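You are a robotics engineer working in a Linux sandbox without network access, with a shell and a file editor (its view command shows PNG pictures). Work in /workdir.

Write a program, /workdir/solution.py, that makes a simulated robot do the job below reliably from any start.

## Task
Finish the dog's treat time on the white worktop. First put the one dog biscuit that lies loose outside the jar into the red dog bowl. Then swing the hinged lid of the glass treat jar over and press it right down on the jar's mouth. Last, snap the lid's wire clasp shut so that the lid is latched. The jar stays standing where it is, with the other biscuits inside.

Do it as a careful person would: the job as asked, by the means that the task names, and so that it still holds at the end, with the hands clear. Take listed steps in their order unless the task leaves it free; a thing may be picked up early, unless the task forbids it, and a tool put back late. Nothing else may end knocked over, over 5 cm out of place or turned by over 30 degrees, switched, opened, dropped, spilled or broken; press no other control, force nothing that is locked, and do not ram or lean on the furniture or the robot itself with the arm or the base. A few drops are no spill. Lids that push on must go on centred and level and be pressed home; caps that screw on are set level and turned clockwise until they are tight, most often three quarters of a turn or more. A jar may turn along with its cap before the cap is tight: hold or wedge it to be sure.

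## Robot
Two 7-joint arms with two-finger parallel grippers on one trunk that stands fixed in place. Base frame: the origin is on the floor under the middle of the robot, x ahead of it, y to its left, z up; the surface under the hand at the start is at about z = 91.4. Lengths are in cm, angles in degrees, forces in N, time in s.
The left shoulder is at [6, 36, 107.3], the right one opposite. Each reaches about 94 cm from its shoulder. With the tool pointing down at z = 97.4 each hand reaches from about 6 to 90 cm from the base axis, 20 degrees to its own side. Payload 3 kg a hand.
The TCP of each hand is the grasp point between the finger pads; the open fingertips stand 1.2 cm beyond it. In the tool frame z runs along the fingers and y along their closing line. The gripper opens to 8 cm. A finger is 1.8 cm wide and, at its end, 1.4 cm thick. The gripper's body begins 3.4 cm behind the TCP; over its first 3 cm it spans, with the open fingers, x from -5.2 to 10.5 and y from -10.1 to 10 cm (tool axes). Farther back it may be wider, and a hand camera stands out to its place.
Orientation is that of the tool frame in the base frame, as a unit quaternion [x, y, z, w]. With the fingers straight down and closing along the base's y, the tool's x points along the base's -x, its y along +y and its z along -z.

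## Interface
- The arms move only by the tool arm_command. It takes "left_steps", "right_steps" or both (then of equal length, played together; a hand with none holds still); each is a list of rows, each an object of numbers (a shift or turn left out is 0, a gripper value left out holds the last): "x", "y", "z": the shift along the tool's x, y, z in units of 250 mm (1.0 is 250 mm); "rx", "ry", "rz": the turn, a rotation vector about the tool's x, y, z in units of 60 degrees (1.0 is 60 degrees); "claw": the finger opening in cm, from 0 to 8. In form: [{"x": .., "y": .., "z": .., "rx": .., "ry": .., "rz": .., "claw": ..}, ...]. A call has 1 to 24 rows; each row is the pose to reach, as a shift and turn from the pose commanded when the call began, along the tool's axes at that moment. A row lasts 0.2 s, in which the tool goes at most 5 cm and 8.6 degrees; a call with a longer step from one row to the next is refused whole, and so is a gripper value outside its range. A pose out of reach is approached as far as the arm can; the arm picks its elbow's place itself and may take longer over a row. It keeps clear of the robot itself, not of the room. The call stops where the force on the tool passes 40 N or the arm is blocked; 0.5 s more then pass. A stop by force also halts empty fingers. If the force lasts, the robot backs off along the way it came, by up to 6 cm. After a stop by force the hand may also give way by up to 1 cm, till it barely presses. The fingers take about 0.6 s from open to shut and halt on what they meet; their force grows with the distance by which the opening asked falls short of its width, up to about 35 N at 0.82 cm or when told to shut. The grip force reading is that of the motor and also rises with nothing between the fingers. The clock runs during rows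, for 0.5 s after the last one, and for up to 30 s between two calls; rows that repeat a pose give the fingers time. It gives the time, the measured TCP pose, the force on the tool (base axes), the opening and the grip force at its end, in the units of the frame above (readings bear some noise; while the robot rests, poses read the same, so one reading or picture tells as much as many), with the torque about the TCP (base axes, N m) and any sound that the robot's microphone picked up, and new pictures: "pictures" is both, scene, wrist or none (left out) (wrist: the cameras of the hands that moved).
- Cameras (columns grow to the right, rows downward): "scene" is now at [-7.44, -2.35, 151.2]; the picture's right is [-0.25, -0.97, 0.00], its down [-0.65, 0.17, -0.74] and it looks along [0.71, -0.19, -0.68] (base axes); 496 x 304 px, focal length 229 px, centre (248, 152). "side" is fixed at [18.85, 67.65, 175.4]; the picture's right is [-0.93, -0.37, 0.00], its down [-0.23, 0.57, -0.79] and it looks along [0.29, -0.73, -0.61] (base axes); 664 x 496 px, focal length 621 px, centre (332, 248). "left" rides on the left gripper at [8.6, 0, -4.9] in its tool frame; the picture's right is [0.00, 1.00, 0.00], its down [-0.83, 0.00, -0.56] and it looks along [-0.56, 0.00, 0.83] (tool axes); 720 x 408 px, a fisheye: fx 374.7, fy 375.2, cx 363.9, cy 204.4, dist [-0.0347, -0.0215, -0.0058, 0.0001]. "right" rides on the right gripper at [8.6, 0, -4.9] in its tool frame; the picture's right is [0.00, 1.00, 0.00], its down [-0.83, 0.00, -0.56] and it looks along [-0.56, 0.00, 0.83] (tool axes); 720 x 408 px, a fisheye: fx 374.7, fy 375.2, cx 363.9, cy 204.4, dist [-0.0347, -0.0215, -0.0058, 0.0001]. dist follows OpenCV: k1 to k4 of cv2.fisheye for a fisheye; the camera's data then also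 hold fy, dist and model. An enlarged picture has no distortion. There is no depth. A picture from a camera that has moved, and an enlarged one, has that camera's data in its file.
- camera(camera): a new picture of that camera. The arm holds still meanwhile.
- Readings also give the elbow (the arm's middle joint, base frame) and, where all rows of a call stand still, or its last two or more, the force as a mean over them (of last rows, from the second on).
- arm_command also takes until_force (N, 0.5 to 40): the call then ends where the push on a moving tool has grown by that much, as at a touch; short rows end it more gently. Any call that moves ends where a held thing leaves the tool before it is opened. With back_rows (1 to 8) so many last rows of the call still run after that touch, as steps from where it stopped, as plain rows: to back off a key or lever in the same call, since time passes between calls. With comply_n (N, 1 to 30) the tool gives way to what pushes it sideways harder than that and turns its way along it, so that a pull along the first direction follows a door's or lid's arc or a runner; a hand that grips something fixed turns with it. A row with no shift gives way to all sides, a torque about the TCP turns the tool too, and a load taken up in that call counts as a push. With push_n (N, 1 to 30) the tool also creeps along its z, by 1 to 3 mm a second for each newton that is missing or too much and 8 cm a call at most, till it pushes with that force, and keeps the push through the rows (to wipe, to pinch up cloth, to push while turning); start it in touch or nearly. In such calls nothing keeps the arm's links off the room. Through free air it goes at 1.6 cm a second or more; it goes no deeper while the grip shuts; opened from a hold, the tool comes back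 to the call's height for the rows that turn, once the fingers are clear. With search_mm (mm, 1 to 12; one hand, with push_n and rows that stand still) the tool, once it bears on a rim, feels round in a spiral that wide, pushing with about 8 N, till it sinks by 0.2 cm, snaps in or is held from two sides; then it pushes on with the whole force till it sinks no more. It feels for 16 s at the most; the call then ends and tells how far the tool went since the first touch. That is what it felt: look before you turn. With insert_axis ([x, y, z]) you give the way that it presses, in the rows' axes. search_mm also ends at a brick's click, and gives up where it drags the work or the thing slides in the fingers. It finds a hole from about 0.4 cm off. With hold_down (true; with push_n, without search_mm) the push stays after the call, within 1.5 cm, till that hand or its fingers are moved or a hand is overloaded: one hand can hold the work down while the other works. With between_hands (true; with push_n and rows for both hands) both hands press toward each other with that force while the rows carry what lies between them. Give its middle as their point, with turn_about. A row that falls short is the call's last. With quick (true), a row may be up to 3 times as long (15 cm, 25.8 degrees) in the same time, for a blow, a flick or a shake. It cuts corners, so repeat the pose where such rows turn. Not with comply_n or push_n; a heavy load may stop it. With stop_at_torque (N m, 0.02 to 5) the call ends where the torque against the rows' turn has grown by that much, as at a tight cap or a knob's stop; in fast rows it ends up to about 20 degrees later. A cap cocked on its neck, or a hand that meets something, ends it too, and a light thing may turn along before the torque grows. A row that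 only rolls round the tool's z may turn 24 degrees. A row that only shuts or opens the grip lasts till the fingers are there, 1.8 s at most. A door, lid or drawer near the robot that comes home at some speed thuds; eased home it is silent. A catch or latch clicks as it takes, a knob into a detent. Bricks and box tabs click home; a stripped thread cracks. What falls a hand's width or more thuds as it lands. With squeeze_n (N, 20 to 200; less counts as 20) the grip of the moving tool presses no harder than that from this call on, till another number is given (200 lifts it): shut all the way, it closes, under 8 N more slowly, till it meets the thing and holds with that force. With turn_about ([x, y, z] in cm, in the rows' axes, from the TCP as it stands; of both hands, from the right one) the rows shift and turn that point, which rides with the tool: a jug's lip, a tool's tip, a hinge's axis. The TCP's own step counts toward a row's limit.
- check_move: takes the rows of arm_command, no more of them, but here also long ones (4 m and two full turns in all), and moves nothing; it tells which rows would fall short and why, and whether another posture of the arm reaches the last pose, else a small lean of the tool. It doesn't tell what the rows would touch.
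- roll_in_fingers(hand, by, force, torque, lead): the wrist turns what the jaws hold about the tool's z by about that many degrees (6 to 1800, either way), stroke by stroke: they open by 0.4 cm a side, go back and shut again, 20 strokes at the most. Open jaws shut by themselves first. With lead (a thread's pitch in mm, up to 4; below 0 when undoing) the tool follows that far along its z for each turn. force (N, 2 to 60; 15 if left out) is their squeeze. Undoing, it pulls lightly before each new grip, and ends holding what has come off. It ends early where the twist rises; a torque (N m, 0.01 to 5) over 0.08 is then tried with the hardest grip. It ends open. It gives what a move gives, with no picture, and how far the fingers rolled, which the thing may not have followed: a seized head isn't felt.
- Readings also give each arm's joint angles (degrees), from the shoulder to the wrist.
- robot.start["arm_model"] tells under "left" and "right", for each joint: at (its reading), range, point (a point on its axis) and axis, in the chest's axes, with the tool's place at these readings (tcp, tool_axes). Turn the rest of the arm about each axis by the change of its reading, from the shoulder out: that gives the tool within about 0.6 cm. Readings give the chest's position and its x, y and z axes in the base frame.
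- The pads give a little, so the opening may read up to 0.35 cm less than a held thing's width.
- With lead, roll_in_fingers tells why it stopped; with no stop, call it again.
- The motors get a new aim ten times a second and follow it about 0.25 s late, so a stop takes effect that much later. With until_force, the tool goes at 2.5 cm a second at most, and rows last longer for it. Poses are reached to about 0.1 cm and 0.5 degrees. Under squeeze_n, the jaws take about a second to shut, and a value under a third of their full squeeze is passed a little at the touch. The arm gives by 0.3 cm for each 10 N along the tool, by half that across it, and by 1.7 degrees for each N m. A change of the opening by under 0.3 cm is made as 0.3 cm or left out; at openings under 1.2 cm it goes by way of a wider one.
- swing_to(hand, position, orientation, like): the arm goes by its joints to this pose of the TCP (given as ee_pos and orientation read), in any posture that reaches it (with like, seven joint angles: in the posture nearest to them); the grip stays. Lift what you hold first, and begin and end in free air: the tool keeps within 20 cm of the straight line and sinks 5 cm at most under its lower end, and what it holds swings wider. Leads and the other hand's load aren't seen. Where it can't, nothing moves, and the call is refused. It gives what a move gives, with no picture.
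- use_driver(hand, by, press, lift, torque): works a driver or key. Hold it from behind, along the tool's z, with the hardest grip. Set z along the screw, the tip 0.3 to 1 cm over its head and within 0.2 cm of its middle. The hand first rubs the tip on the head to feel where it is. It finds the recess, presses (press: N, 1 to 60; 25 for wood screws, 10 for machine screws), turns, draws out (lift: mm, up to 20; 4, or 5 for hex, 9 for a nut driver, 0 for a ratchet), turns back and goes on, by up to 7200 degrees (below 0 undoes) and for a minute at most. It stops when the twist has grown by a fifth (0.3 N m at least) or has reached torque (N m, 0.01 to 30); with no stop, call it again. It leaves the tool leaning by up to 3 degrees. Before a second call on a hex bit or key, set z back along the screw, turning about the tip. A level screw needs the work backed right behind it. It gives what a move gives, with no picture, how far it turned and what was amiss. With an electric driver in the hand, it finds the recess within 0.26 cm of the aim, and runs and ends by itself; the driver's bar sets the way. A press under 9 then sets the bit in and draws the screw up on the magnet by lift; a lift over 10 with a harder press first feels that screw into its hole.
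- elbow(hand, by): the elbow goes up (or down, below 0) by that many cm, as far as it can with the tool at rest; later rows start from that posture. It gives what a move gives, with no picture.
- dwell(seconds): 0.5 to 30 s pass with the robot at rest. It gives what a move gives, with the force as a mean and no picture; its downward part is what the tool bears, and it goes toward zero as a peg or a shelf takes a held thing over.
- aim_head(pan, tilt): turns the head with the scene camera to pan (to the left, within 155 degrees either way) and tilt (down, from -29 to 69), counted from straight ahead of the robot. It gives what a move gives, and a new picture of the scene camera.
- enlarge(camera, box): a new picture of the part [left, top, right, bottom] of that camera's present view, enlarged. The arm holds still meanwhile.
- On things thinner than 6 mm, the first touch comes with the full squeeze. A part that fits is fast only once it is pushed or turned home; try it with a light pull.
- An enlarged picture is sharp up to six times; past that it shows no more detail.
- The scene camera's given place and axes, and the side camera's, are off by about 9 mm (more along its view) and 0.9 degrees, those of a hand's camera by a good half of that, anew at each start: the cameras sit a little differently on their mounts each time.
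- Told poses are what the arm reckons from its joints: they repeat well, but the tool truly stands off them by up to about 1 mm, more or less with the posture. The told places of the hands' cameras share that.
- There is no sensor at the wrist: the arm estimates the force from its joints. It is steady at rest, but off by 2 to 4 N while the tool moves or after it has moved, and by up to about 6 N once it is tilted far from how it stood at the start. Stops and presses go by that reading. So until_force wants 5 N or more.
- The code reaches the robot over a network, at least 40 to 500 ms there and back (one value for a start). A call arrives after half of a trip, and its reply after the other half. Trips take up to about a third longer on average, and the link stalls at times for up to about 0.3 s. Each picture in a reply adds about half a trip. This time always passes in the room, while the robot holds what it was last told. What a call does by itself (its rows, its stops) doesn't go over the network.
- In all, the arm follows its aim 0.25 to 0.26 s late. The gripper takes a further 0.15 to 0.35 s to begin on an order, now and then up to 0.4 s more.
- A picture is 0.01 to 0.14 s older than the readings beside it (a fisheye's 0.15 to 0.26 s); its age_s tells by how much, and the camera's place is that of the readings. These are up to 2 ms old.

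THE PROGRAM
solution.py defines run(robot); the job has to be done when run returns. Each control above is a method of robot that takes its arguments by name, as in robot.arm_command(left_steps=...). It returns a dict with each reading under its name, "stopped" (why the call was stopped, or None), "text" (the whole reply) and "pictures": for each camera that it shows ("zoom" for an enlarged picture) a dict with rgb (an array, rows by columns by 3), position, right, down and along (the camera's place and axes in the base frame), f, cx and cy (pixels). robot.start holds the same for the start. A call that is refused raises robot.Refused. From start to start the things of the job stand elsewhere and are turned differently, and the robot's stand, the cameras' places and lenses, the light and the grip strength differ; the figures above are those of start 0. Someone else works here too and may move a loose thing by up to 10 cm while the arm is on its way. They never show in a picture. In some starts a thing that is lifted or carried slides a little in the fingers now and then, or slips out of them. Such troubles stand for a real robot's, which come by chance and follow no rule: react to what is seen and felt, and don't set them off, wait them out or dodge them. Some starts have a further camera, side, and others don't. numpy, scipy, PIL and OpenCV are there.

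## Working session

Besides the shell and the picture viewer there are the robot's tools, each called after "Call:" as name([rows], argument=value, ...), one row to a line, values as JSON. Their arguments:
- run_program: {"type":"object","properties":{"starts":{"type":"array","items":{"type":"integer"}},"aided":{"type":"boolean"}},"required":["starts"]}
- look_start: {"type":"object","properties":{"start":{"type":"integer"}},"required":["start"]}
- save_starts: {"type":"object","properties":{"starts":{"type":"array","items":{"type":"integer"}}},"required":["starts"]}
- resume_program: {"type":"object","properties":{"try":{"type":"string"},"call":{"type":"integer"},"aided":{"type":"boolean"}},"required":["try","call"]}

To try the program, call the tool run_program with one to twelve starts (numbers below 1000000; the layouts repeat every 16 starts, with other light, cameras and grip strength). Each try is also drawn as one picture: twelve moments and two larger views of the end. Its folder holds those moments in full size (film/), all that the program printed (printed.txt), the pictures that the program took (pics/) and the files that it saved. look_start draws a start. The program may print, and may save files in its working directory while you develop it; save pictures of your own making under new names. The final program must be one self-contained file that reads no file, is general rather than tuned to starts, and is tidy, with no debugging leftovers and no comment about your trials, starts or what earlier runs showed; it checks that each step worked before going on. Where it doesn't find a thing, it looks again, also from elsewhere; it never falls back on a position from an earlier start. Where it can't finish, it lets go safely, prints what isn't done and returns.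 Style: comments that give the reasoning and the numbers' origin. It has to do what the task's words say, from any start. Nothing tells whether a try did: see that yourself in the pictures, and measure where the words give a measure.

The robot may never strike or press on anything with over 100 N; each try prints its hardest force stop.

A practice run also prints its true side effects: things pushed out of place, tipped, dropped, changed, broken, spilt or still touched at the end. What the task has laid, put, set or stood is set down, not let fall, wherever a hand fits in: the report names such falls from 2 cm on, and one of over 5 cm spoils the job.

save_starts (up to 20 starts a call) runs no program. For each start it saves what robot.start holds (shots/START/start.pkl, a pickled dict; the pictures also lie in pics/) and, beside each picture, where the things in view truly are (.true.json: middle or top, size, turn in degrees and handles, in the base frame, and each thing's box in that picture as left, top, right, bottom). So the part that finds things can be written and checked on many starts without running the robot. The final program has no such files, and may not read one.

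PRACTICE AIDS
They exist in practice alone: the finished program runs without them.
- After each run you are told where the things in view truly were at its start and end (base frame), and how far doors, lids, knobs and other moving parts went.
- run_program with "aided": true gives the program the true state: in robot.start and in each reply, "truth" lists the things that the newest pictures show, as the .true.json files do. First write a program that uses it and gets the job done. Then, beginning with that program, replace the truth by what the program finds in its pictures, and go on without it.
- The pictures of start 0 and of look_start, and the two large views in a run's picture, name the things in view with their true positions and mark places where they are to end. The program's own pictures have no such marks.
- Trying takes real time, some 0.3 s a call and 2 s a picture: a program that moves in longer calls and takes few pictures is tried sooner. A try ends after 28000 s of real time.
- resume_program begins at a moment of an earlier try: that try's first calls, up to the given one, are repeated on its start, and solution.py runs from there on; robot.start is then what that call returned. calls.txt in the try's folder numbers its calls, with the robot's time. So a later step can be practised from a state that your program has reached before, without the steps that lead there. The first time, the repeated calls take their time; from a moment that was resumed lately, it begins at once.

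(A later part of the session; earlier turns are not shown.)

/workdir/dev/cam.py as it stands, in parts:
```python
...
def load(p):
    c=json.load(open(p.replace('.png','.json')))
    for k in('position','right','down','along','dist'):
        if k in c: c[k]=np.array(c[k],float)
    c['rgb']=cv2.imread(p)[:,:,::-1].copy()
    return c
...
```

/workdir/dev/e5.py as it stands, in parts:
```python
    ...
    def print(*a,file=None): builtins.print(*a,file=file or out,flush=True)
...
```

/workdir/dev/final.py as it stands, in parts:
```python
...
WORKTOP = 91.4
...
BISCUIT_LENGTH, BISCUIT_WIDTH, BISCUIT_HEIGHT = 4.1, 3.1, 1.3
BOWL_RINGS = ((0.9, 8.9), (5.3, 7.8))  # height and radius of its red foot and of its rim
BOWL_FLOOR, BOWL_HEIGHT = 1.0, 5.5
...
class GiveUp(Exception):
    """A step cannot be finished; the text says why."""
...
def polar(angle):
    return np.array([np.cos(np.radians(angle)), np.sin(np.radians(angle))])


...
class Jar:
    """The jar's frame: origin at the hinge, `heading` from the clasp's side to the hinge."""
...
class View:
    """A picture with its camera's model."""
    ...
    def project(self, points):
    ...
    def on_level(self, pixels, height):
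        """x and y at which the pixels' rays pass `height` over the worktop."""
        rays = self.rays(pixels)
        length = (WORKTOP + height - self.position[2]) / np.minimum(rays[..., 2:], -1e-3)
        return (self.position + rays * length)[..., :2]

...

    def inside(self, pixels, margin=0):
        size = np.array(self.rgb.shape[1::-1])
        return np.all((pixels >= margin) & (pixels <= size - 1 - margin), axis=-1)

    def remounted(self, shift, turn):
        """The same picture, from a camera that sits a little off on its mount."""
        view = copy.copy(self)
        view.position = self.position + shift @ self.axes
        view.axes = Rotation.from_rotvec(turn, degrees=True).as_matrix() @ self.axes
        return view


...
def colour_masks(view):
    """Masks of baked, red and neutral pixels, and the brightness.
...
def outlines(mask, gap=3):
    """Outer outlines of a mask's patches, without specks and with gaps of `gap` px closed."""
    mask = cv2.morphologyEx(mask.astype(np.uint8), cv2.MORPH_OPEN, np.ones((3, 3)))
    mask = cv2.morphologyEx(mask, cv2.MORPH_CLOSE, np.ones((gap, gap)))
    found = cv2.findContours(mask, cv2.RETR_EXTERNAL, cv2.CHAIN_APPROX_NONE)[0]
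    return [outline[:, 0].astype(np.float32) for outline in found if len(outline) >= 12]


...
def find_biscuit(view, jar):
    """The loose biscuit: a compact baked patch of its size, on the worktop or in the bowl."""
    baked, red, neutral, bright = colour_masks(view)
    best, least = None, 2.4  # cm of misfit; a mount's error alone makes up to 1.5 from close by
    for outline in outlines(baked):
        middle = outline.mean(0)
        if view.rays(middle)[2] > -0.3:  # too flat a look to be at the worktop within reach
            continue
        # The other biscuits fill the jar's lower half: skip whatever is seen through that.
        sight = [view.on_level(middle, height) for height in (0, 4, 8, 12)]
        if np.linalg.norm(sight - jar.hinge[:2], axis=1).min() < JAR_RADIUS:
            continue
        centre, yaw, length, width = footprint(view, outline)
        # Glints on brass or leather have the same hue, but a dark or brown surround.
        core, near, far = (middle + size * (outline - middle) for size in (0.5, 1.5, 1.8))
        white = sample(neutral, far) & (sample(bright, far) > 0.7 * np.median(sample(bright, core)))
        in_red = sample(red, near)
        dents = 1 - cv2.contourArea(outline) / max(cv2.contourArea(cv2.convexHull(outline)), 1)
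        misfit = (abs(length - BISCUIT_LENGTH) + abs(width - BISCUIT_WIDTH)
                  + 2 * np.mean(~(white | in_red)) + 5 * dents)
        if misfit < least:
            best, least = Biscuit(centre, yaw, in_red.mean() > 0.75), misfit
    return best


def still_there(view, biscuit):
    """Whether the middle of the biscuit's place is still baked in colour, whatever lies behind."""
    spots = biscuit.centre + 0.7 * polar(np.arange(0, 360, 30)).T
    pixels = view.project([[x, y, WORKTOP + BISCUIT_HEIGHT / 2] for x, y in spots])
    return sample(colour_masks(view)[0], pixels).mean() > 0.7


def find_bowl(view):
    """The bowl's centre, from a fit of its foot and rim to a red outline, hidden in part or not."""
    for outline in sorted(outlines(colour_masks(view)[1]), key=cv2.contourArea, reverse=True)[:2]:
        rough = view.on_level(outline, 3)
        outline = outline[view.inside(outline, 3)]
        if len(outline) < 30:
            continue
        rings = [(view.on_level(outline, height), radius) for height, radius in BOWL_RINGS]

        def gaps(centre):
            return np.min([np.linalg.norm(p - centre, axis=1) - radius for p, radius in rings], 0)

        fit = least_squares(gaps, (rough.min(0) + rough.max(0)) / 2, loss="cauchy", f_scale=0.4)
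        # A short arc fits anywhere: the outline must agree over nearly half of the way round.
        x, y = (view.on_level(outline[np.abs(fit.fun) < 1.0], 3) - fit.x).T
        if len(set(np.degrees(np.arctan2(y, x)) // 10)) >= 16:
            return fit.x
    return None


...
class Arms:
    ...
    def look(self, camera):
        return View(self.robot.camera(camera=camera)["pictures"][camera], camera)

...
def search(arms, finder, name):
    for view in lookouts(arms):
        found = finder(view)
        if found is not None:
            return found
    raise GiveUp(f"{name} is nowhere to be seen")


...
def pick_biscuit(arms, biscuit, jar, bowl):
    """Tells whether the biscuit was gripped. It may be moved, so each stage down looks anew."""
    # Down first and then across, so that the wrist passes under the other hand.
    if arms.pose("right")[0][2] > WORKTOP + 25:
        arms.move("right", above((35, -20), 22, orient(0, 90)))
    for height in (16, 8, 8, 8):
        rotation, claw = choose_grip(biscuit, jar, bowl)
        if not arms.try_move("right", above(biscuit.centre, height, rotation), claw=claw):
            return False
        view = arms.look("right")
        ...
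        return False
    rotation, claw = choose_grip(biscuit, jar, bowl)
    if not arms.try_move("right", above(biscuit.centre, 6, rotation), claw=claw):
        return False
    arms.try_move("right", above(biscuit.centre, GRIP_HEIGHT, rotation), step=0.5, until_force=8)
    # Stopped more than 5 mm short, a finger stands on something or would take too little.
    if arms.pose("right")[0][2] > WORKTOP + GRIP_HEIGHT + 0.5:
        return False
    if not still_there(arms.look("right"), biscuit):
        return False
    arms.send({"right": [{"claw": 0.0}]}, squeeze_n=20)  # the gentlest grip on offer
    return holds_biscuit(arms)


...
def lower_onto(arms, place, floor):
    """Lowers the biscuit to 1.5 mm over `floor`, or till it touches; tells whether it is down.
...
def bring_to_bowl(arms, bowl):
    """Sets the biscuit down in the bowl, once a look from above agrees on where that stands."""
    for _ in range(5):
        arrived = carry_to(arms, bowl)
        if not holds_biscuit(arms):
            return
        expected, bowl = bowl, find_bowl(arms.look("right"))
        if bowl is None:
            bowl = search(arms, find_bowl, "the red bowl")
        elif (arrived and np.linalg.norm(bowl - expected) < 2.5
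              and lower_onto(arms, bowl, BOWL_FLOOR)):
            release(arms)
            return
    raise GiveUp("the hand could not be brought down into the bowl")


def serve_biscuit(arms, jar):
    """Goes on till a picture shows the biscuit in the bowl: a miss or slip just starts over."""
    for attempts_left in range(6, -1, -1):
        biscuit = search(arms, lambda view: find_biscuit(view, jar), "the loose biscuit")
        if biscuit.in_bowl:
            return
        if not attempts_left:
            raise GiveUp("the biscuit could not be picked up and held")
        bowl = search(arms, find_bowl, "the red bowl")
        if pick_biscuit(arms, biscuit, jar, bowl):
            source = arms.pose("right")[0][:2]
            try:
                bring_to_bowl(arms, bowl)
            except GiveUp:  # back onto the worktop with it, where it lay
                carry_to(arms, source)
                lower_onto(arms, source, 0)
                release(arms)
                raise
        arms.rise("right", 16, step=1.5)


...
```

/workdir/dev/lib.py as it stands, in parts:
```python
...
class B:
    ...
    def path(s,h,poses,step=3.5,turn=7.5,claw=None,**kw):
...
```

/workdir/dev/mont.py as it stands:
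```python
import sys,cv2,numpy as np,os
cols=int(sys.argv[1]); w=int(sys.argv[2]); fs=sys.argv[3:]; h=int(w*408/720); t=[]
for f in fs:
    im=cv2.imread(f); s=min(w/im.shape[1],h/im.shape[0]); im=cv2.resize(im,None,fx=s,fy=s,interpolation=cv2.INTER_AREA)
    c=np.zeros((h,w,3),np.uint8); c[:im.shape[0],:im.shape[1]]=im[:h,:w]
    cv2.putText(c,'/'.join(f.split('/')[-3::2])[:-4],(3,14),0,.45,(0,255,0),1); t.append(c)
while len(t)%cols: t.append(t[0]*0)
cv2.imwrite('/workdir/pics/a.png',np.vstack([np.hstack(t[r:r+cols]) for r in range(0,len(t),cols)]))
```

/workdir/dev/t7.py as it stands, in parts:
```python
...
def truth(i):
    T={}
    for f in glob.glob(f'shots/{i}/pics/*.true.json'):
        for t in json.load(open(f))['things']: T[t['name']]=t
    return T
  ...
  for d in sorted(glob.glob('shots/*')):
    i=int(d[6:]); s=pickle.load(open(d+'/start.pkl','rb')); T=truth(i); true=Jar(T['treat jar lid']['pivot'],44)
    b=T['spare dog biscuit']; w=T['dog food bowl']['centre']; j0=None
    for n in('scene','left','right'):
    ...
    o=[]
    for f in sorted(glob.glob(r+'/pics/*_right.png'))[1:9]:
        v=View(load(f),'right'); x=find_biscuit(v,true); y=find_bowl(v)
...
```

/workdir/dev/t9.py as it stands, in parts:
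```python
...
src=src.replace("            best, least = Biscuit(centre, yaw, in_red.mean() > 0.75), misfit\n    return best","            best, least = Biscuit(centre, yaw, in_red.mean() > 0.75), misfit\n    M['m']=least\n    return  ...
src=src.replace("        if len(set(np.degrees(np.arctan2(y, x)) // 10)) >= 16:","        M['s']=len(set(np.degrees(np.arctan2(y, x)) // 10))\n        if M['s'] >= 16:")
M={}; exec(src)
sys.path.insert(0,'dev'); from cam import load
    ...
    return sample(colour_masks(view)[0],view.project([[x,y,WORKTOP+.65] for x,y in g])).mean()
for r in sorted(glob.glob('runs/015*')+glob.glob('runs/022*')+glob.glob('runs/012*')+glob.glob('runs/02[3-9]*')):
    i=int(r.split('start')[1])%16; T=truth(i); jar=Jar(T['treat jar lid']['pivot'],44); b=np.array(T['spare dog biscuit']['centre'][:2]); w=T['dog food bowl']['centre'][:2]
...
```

```bash
cd /workdir && sed -n 1,28p runs/012_start106/log.txt | cut -c1-120; ls runs/012_start106/pics/*right.png | head -7; diff <(sed -n '/^def find_bowl/,/^# ---/p' runs/012_start106/solution.py) <(sed -n '/^def find_bowl/,/^# ---/p' dev/final.py)
```

```text
match_gasket scene (0.97, Jar([72.87, 9.96, 116.25],45.0,151.0))
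find_jar scene Jar([72.87, 9.96, 114.9],45.0,151.0)
    1.7 l 4 l [28.0, 27.0, 144.3] [0.6, 0.3, 2.1] 7.99  
find_biscuit scene ([38.2, 2.44], -77.19, False)
find_bowl scene [34.88, -39.75]
    4.4 r 9 r [35.0, -19.9, 113.4] [1.0, 1.0, 0.4] 7.99  
choose_grip  (h103, 6.1)
    8.0 r 15 r [38.2, 2.4, 107.4] [0.8, -0.5, 0.1] 6.09  
find_biscuit right ([36.84, 1.49], -72.29, False)
choose_grip  (h108, 6.1)
    9.4 r 3 r [36.8, 1.5, 99.4] [1.5, -0.2, 0.3] 6.09  
find_biscuit right ([36.66, 1.89], -72.05, False)
choose_grip  (h108, 6.1)
    10.4 r 1 r [36.7, 1.9, 97.5] [0.6, -0.5, -0.1] 6.09  
    13.0 r 10 r [36.7, 1.9, 92.9] [0.2, 0.8, 0.1] 6.09  
    15.0 r 1 r [36.7, 1.9, 92.9] [0.7, 0.8, 0.3] 2.96  
pick_biscuit  True
    16.8 r 6 r [36.6, 1.9, 101.4] [1.4, 1.1, -0.9] 2.96  
    20.8 r 17 r [35.0, -39.8, 101.5] [0.4, 0.5, -1.2] 2.96  
find_bowl right None
find_bowl scene [34.82, -39.71]
    22.0 r 1 r [34.9, -39.8, 101.5] [0.2, 0.8, -0.8] 2.96  
    22.8 r 1 r [34.8, -39.7, 101.4] [0.8, 0.9, -0.4] 2.96  
find_bowl right [33.23, -41.46]
    23.8 r 1 r [33.2, -41.5, 99.0] [1.5, 1.6, 0.1] 2.96  
    26.4 r 10 r [33.3, -41.4, 94.1] [-0.5, 2.0, 3.1] 2.96  
    27.4 r 1 r [33.3, -41.4, 94.1] [0.0, 1.2, 0.3] 4.96  
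set_down  None
runs/012_start106/pics/000_right.png
runs/012_start106/pics/008_right.png
runs/012_start106/pics/010_right.png
runs/012_start106/pics/013_right.png
runs/012_start106/pics/019_right.png
runs/012_start106/pics/023_right.png
runs/012_start106/pics/041_right.png
```

```bash
cd /workdir && python3 - <<'E'
import sys
exec(open('dev/final.py').read())
sys.path.insert(0,'dev'); from cam import load
for n,f in enumerate(['runs/012_start106/pics/019_right.png','runs/022_start14520/pics/019_right.png']):
    import glob,os
    if not os.path.exists(f): f=sorted(glob.glob(os.path.dirname(f)+'/*_right.png'))[4]
    v=View(load(f),'right'); m=colour_masks(v)[1]; im=v.rgb[...,::-1].copy()
    for o in outlines(m): cv2.polylines(im,[o.astype(np.int32)],True,(0,255,255),1)
    w=[33.1,-41.3] if n==0 else [38.4,-18.7]
    for h,r in BOWL_RINGS:
        p=v.project(np.c_[w+r*polar(np.arange(0,360,5)).T,np.full(72,WORKTOP+h)])
        for q in p: cv2.circle(im,tuple(int(x) for x in q),1,(0,255,0),-1)
    os.makedirs(f'pics/b{n}/x',exist_ok=True); cv2.imwrite(f'pics/b{n}/x/b.png',im)
E
python3 dev/mont.py 2 600 pics/b0/x/b.png pics/b1/x/b.png
```

```text
(no output)
```

View /workdir/pics/a.png

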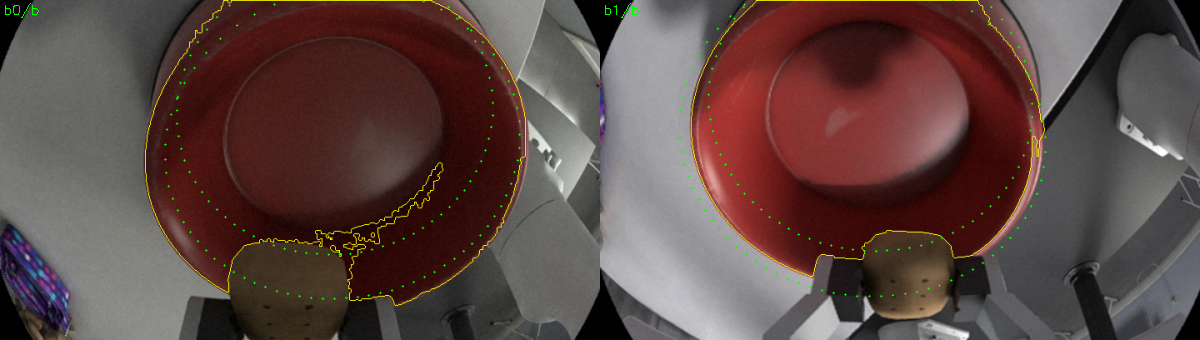

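```bash
cd /workdir && cp dev/final.py dev/final_v3.py && python3 - <<'E'
s=open('dev/final.py').read()
def rep(a,b):
    global s
    assert s.count(a)==1,a
    s=s.replace(a,b)
a=s.index('def still_there'); b=s.index('def find_bowl'); s=s[:a]+s[b:]
rep('''    if not still_there(arms.look("right"), biscuit):
        return False
''','')
rep('''    def inside(self, pixels, margin=0):''','''    def size_doubt(self, place):
        """The share by which a thing at `place` may look too large or too small.

        A camera may sit up to about 2 cm off along its view, which matters from close by.
        """
        return 2.0 / np.linalg.norm(np.r_[place, WORKTOP] - self.position)

    def inside(self, pixels, margin=0):''')
rep('''    best, least = None, 2.4  # cm of misfit; a mount's error alone makes up to 1.5 from close by
''','''    best, least = None, 2.4  # cm of misfit: a third of its length and width together
''')
rep('''        misfit = (abs(length - BISCUIT_LENGTH) + abs(width - BISCUIT_WIDTH)
''','''        doubt = view.size_doubt(centre)
        zoom = np.clip((length + width) / (BISCUIT_LENGTH + BISCUIT_WIDTH), 1 - doubt, 1 + doubt)
        misfit = (abs(length / zoom - BISCUIT_LENGTH) + abs(width / zoom - BISCUIT_WIDTH)
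''')
rep('''        def gaps(centre):
            return np.min([np.linalg.norm(p - centre, axis=1) - radius for p, radius in rings], 0)

        fit = least_squares(gaps, (rough.min(0) + rough.max(0)) / 2, loss="cauchy", f_scale=0.4)
        # A short arc fits anywhere: the outline must agree over nearly half of the way round.
        x, y = (view.on_level(outline[np.abs(fit.fun) < 1.0], 3) - fit.x).T
        if len(set(np.degrees(np.arctan2(y, x)) // 10)) >= 16:
            return fit.x
''','''        def gaps(x):
            centre, zoom = x[:2], 1 + x[2]
            return np.min([np.linalg.norm(p - centre, axis=1) - zoom * r for p, r in rings], 0)

        guess = (rough.min(0) + rough.max(0)) / 2
        limits = np.array([np.inf, np.inf, view.size_doubt(guess)])
        fit = least_squares(gaps, [*guess, 0], bounds=(-limits, limits), loss="cauchy", f_scale=0.4)
        # A short arc fits anywhere: the outline must agree over nearly half of the way round.
        x, y = (view.on_level(outline[np.abs(fit.fun) < 1.0], 3) - fit.x[:2]).T
        if len(set(np.degrees(np.arctan2(y, x)) // 10)) >= 16:
            return fit.x[:2]
''')
rep('''    """Sets the biscuit down in the bowl, once a look from above agrees on where that stands."""''','''    """Sets the biscuit down in the bowl, once a new look agrees on where that stands."""''')
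rep('''        elif (arrived and np.linalg.norm(bowl - expected) < 2.5
              and lower_onto(arms, bowl, BOWL_FLOOR)):
''','''        if arrived and np.linalg.norm(bowl - expected) < 2.5 and lower_onto(arms, bowl, BOWL_FLOOR):
''')
open('dev/final.py','w').write(s)
E
awk 'length>100{print FILENAME": "FNR": "length}' dev/final.py
cat > dev/t10.py <<'E'
import sys,glob,json
sys.path.insert(0,'dev'); from cam import load
import numpy as np
np.set_printoptions(precision=2,suppress=True,linewidth=170)
def mod(p):
    src=open(p).read()
    src=src.replace("in_red.mean() > 0.75), misfit\n    return best","in_red.mean() > 0.75), misfit\n    M['m']=least\n    return best")
    src=src.replace("        if len(set(np.degrees(np.arctan2(y, x)) // 10)) >= 16:","        M['s']=len(set(np.degrees(np.arctan2(y, x)) // 10))\n        if M['s'] >= 16:")
    g={'M':{}}; exec(src,g); return g
def truth(i):
    return {t['name']:t for f in glob.glob(f'shots/{i}/pics/*.true.json') for t in json.load(open(f))['things']}
for p in ('dev/final_v3.py','dev/final.py'):
  g=mod(p); R={}
  for r in sorted(glob.glob('runs/015*')+glob.glob('runs/022*')+glob.glob('runs/012*')):
    i=int(r.split('start')[1])%16; T=truth(i); jar=g['Jar'](T['treat jar lid']['pivot'],44); b=np.array(T['spare dog biscuit']['centre'][:2]); w=T['dog food bowl']['centre'][:2]
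    for f in sorted(glob.glob(r+'/pics/*_right.png'))[1:6]:
        v0=g['View'](load(f),'right'); h=round(v0.position[2]-96.3)
        for d in (0,-1,1):
            v=v0.remounted(np.array([0,0,d]),np.zeros(3)); k='+-1' if d else '0'
            if h in(15,16,7,8):
                x=g['find_biscuit'](v,jar); R.setdefault(('bis',h>10,k),[]).append([g['M']['m'],np.linalg.norm(x.centre-b)] if x else [9,9])
            elif h in(9,10):
                y=g['find_bowl'](v); R.setdefault(('bowl',k),[]).append([g['M']['s'],np.linalg.norm(y-w)] if y is not None else [0,9])
        if h in(9,10): break
  print(p)
  for k,r in R.items(): print(' ',k,len(r),'fails',sum(x[1]==9 for x in r),*np.percentile([x for x in r if x[1]<9],[0,50,90,100],axis=0).T)
E
python3 dev/t10.py; sed -i '/runs\/00\[78\]/,$d' dev/t7.py; python3 dev/t7.py | grep -A3 -E "^(bis|bowl)" | grep -v "^jar" | tr '\n' ' ' | sed 's/ b/\nb/g; s/  */ /g'
```

```text
dev/final_v3.py
  ('bis', True, '0') 29 fails 0 [0.15 0.31 0.71 0.77] [0.05 0.39 0.7  0.95]
  ('bis', True, '+-1') 58 fails 0 [0.13 0.45 0.83 1.11] [0.04 0.43 0.74 1.2 ]
  ('bis', False, '0') 29 fails 0 [0.21 0.48 1.19 1.3 ] [0.06 0.4  0.83 1.1 ]
  ('bis', False, '+-1') 58 fails 0 [0.17 0.66 1.24 1.82] [0.05 0.4  0.84 1.14]
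  ('bowl', '0') 27 fails 1 [20. 26. 28. 29.] [0.11 0.42 0.81 0.96]
  ('bowl', '+-1') 54 fails 4 [16.  25.  27.1 30. ] [0.14 0.85 1.39 2.25]
dev/final.py
  ('bis', True, '0') 29 fails 0 [0.12 0.2  0.26 0.59] [0.05 0.39 0.7  0.95]
  ('bis', True, '+-1') 58 fails 0 [0.11 0.21 0.35 0.6 ] [0.04 0.43 0.74 1.2 ]
  ('bis', False, '0') 29 fails 0 [0.15 0.24 0.3  0.48] [0.06 0.4  0.83 1.1 ]
  ('bis', False, '+-1') 58 fails 0 [0.09 0.25 0.47 0.87] [0.05 0.4  0.84 1.14]
  ('bowl', '0') 27 fails 0 [16.  26.  28.4 30. ] [0.02 0.47 0.95 3.41]
  ('bowl', '+-1') 54 fails 1 [20.  26.  28.8 30. ] [0.05 0.46 0.85 1.92]
bis left 31 [[ -0.98 -0.78 -0.23 0.35 0.89] [ -1.57 -0.87 -0.21 0.38 1.08] [-35.15 -4.51 2.24 6.12 84.57] --
bis right 31 [[-1.41 -0.83 -0.28 0.29 0.71] [-1.08 -0.56 -0.15 0.33 0.72] [-9.9 -5.33 -2.17 2.51 7.1 ] --
bis scene 36 [[ -1.91 -1.15 0.1 1.6 2.93] [ -1.75 -1.04 0.19 1.43 2.21] [-13. -11.07 -0.93 7.08 25.34] --
bowl left 36 [[-1.36 -1.03 -0.54 0.29 1.03] [-1.84 -0.71 0.28 1.57 2.26]]
bowl right 31 [[-1.4 -1.2 -0.42 0.25 0.5 ] [-0.71 -0.41 -0.04 0.74 1.13]]
bowl scene 36 [[-2.35 -1.56 -0.38 1.1 2.91] [-1.93 -1.23 0.65 1.68 2.78]] 
```

```bash
cd /workdir && python3 - <<'E'
s=open('dev/final.py').read()
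def rep(a,b):
    global s
    assert s.count(a)==1,a
    s=s.replace(a,b)
rep('''        rough = view.on_level(outline, 3)
        outline = outline[view.inside(outline, 3)]
''','''        rough, hull = view.on_level(outline, 3), cv2.convexHull(outline)
        # The bowl is convex: dents in its outline are glints or things in front of it.
        dents = np.array([cv2.pointPolygonTest(hull, pixel, True) for pixel in outline.tolist()])
        outline = outline[view.inside(outline, 3) & (dents < 4)]
''')
open('dev/final.py','w').write(s)
E
awk 'length>100{print FILENAME": "FNR": "length}' dev/final.py
sed -i "s#for p in ('dev/final_v3.py','dev/final.py')#for p in ('dev/final.py',)#" dev/t10.py; python3 dev/t10.py | grep bowl;  python3 dev/t7.py | grep -A2 -E "^bowl" | tr '\n' ' ' | sed 's/ b/\nb/g; s/  */ /g'
cat > dev/t11.py <<'E'
import sys,glob,json,time
sys.path.insert(0,'dev'); from cam import load
import numpy as np
def mod(p):
    g={}; exec(open(p).read(),g); return g
def truth(i):
    return {t['name']:t for f in glob.glob(f'shots/{i}/pics/*.true.json') for t in json.load(open(f))['things']}
for p in ('dev/final_v3.py','dev/final.py'):
  g=mod(p); E={}; B={}; t=time.time()
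  for r in sorted(glob.glob('runs/015*')+glob.glob('runs/022*')+glob.glob('runs/017*')):
    i=int(r.split('start')[1])%16; T=truth(i); w=T['dog food bowl']['centre'][:2]; b=T['spare dog biscuit']['centre'][:2]; jar=g['Jar'](T['treat jar lid']['pivot'],44)
    for f in sorted(glob.glob(r+'/pics/*.png')):
        n=f[:-4].split('_')[-1]
        if n=='side': continue
        v=g['View'](load(f),n); y=g['find_bowl'](v); x=g['find_biscuit'](v,jar)
        E.setdefault(n,[]).append(np.nan if y is None else np.linalg.norm(y-w))
        if y is not None and E[n][-1]>3.2: print('  bowl',f,E[n][-1].round(1))
        if x and np.linalg.norm(x.centre-(w if x.in_bowl else b))>4: print('  bis',f,x.centre.round(1),x.in_bowl)
  print(p,round(time.time()-t),{n:(len(e),int(np.isfinite(e).sum()),np.nanpercentile(e,[50,90,100]).round(2).tolist()) for n,e in E.items()})
E
python3 dev/t11.py
```

```text
  ('bowl', '0') 27 fails 0 [24.  26.  28.4 30. ] [0.04 0.44 0.85 1.06]
  ('bowl', '+-1') 54 fails 0 [19.  26.  28.7 30. ] [0.04 0.42 0.84 1.03]
bowl left 36 [[-1.36 -1.03 -0.54 0.29 1.03] [-1.84 -0.71 0.28 1.57 2.26]]
bowl right 31 [[-1.4 -1.2 -0.42 0.25 0.5 ] [-0.71 -0.41 -0.04 0.74 1.13]]
bowl scene 36 [[-2.35 -1.56 -0.38 1.1 2.91] [-1.93 -1.23 0.65 1.68 2.78]]   bis runs/017_start211/pics/054_scene.png [ 47.5 -19.5] False
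dev/final_v3.py 41 {'left': (90, 44, [1.0, 1.62, 1.96]), 'right': (267, 108, [0.62, 1.1, 1.79]), 'scene': (140, 137, [1.02, 2.37, 2.7])}
  bis runs/017_start211/pics/054_scene.png [ 47.5 -19.5] False
dev/final.py 42 {'left': (90, 44, [1.05, 1.67, 2.05]), 'right': (267, 109, [0.7, 1.18, 2.41]), 'scene': (140, 137, [1.04, 2.56, 2.78])}
```

```bash
cd /workdir && cat > dev/t12.py <<'E'
import sys,glob,json
sys.path.insert(0,'dev'); from cam import load
import numpy as np
src=open('dev/final.py').read()
src=src.replace("in_red.mean() > 0.75), misfit\n","in_red.mean() > 0.75), misfit; M.update(m=misfit,r=in_red.mean())\n")
M={}; exec(src)
def truth(i):
    return {t['name']:t for f in glob.glob(f'shots/{i}/pics/*.true.json') for t in json.load(open(f))['things']}
o=[]
for r in sorted(glob.glob('runs/015*')+glob.glob('runs/022*')+glob.glob('runs/012*')+glob.glob('runs/021*')):
    if '16137' in r: continue
    i=int(r.split('start')[1])%16; T=truth(i); jar=Jar(T['treat jar lid']['pivot'],44)
    f=sorted(glob.glob(r+'/pics/*_scene.png'))[-1]; x=find_biscuit(View(load(f),'scene'),jar)
    o.append(f"{r.split('start')[1]}:"+(f"{M['m']:.1f}/{M['r']:.2f}" if x else 'None'))
print(*o)
E
python3 dev/t12.py
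```

```text
100:0.4/0.96 101:0.6/0.85 104:0.4/0.85 106:0.4/1.00 107:0.4/1.00 108:0.5/1.00 109:0.6/1.00 98:1.0/0.84 208:0.4/1.00 209:0.5/1.00 210:0.7/0.96 211:0.5/1.00 215:0.6/0.91 217:0.5/1.00 222:0.6/1.00 223:0.4/1.00 211:0.4/0.97 215:0.5/1.00 217:0.5/1.00 11286:0.3/1.00 12903:0.2/1.00 14520:0.3/1.00 17754:0.4/1.00 19371:0.9/0.96 20988:0.3/1.00 3201:0.5/0.96 4818:0.9/0.77 6435:0.3/1.00 8052:0.4/1.00 9669:0.4/1.00
```

```bash
cd /workdir && python3 - <<'E'
s=open('dev/final.py').read()
def rep(a,b):
    global s
    assert s.count(a)==1,a
    s=s.replace(a,b)
rep('''        if biscuit.in_bowl:
            return
        if not attempts_left:
            raise GiveUp("the biscuit could not be picked up and held")
        bowl = search(arms, find_bowl, "the red bowl")
''','''        bowl = search(arms, find_bowl, "the red bowl")
        # Glints can hide the red around it; but outside, it lies 10 cm or more from the middle.
        if biscuit.in_bowl or np.linalg.norm(biscuit.centre - bowl) < 6:
            return
        if not attempts_left:
            raise GiveUp("the biscuit could not be picked up and held")
''')
rep('''    """Tells whether the biscuit was gripped. It may be moved, so each stage down looks anew."""''',
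    '''    """Tells whether the biscuit was gripped. It may be moved, so the hand looks as it nears."""''')
open('dev/final.py','w').write(s)
E
awk 'length>100{print FILENAME": "FNR": "length}' dev/final.py; cat dev/final.py dev/debug.py > solution.py
```

```text
(no output)
```

Call:
run_program(starts=[16137,106])

```text
start 16137: the program ran to its end; ended at 124 s after 66 calls; force stops 0; side effects: none; picture: runs/023_start16137/film.png
truly, at the start (base frame, cm): spare dog biscuit middle [51.0, 6.7, 92.0], turned -44.0 degrees; dog food bowl middle [43.0, -11.1, 94.1], turned 107.0 degrees; treat jar lid middle [74.8, 20.5, 119.1], turned to 150.0 degrees (shut 0.0, open 150.0); jar clasp middle [77.4, 23.0, 126.3], turned to 75.0 degrees (shut 0.0, open 75.0)
truly, at the end (base frame, cm): spare dog biscuit middle [44.0, -10.4, 93.0], turned -45.0 degrees; dog food bowl middle [43.0, -11.1, 94.1], turned 107.0 degrees; treat jar lid middle [68.4, 14.3, 113.1], turned to -0.0 degrees (shut 0.0, open 150.0); jar clasp middle [65.6, 11.6, 108.0], turned to 0.0 degrees (shut 0.0, open 75.0); dotted dog lead middle [63.1, -2.2, 93.0], its own corners [[59.3, 5.6, 91.5], [63.4, -6.8, 91.5], [63.4, -6.8, 94.5], [59.3, 5.6, 94.5]], 19% lying open; dog biscuit middle [66.8, 14.4, 101.7], turned -45.0 degrees; lead loop clamp middle [63.7, -6.8, 93.1], turned 63.0 degrees; snap hook middle [60.9, 9.4, 93.1], turned -122.0 degrees; dog biscuit middle [66.2, 15.9, 99.6], turned 76.0 degrees; dog biscuit middle [69.2, 12.0, 96.8], turned -32.0 degrees; dog biscuit middle [67.3, 16.1, 97.9], turned 159.0 degrees; dog biscuit middle [66.8, 14.4, 95.7], turned 69.0 degrees; dog biscuit middle [69.8, 16.5, 100.5], turned -50.0 degrees; dog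 biscuit middle [71.8, 13.0, 98.2], turned -117.0 degrees; dog biscuit middle [66.4, 18.8, 99.0], turned -127.0 degrees; dog biscuit middle [70.1, 11.6, 94.6], turned -35.0 degrees
truly, parts that move: treat jar lid turns from 0 (shut) to 150 (open) degrees: 150 at the start, -0 to 150 on the way, -0 at the end; jar clasp turns from 0 (shut) to 75 (open) degrees: 75 at the start, 0 to 75 on the way, 0 at the end; left drawer slides from 0 (shut) to 420 (open) mm: 0 at the start, 0 to 0 on the way, 0 at the end; crate bolt slides from 0 (shut) to 43 (open) mm: 0 at the start, 0 to 0 on the way, 0 at the end
Done: the biscuit is in the bowl, the lid is down and the clasp has clicked.

start 106: the program ran to its end; ended at 126 s after 69 calls; force stops 0; side effects: none; picture: runs/023_start106/film.png
truly, at the start (base frame, cm): spare dog biscuit middle [36.5, 0.8, 92.0], turned -73.0 degrees; dog food bowl middle [33.1, -41.3, 94.1], turned -70.0 degrees; treat jar lid middle [74.8, 10.5, 119.1], turned to 150.0 degrees (shut 0.0, open 150.0); jar clasp middle [77.4, 13.0, 126.3], turned to 75.0 degrees (shut 0.0, open 75.0)
truly, at the end (base frame, cm): spare dog biscuit middle [33.3, -41.1, 93.0], turned -73.0 degrees; dog food bowl middle [33.1, -41.3, 94.1], turned -70.0 degrees; treat jar lid middle [68.4, 4.3, 113.1], turned to -0.0 degrees (shut 0.0, open 150.0); jar clasp middle [65.6, 1.6, 108.0], turned to 0.0 degrees (shut 0.0, open 75.0); dotted dog lead middle [63.1, -12.2, 93.0], its own corners [[59.3, -4.4, 91.5], [63.4, -16.8, 91.5], [63.4, -16.8, 94.5], [59.3, -4.4, 94.5]], 19% lying open; lead loop clamp middle [63.7, -16.8, 93.1], turned 63.0 degrees; dog biscuit middle [66.8, 4.4, 101.7], turned -44.0 degrees;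 snap hook middle [60.8, -0.5, 93.1], turned -122.0 degrees; dog biscuit middle [66.1, 5.9, 99.6], turned 76.0 degrees; dog biscuit middle [69.1, 2.0, 96.8], turned -32.0 degrees; dog biscuit middle [66.8, 4.4, 95.7], turned 69.0 degrees; dog biscuit middle [67.3, 6.1, 97.9], turned 159.0 degrees; dog biscuit middle [69.8, 6.5, 100.5], turned -50.0 degrees; dog biscuit middle [71.8, 3.0, 98.2], turned -117.0 degrees; dog biscuit middle [66.4, 8.8, 99.0], turned -127.0 degrees; dog biscuit middle [70.1, 1.6, 94.6], turned -35.0 degrees
truly, parts that move: treat jar lid turns from 0 (shut) to 150 (open) degrees: 150 at the start, -0 to 150 on the way, -0 at the end; jar clasp turns from 0 (shut) to 75 (open) degrees: 75 at the start, 0 to 75 on the way, 0 at the end; left drawer slides from 0 (shut) to 420 (open) mm: 0 at the start, 0 to 0 on the way, 0 at the end; right drawer slides from 0 (shut) to 420 (open) mm: 0 at the start, 0 to 0 on the way, 0 at the end; crate bolt slides from 0 (shut) to 43 (open) mm: 0 at the start, 0 to 0 on the way, 0 at the end; right sunglasses arm turns from 0 (shut) to 87 (open) degrees: -0 at the start, -0 to -0 on the way, -0 at the end
Done: the biscuit is in the bowl, the lid is down and the clasp has clicked.
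```

```bash
cd /workdir && python3 dev/summ.py runs/023_*; cp dev/final.py solution.py; md5sum solution.py; python3 -c "print([s%16 for s in (30013,41006,52015,63008,74009,85001,96010,107015,118003,129006,140011,151018)])"
```

```text
023_start106 picks ['True'] grip ['h108/0, 6.1'] jar [(0.01, -0.0, 44.2)] sc [0.96, 0.97, 0.98, 0.97, 0.9, 0.87] miss 0.04 press ['[1.9, 0.6, -0.0]', '[-0.2, 25.4, -2.5]'] steps 11 peak 19.5 ['True'] [] []
023_start16137 picks ['True'] grip ['h44/0, 7.1'] jar [(-0.08, 0.05, 44.0)] sc [0.92, 0.97, 0.98, 0.97, 0.91, 0.89] miss 0.04 press ['[1.88, 0.59, 0.02]', '[-0.4, 26.0, -2.2]'] steps 8 peak 16.5 ['True'] [] []
4b20a952bda8afa23c1b0e5e76eb5b59  solution.py
[13, 14, 15, 0, 9, 9, 10, 7, 3, 14, 11, 10]
```

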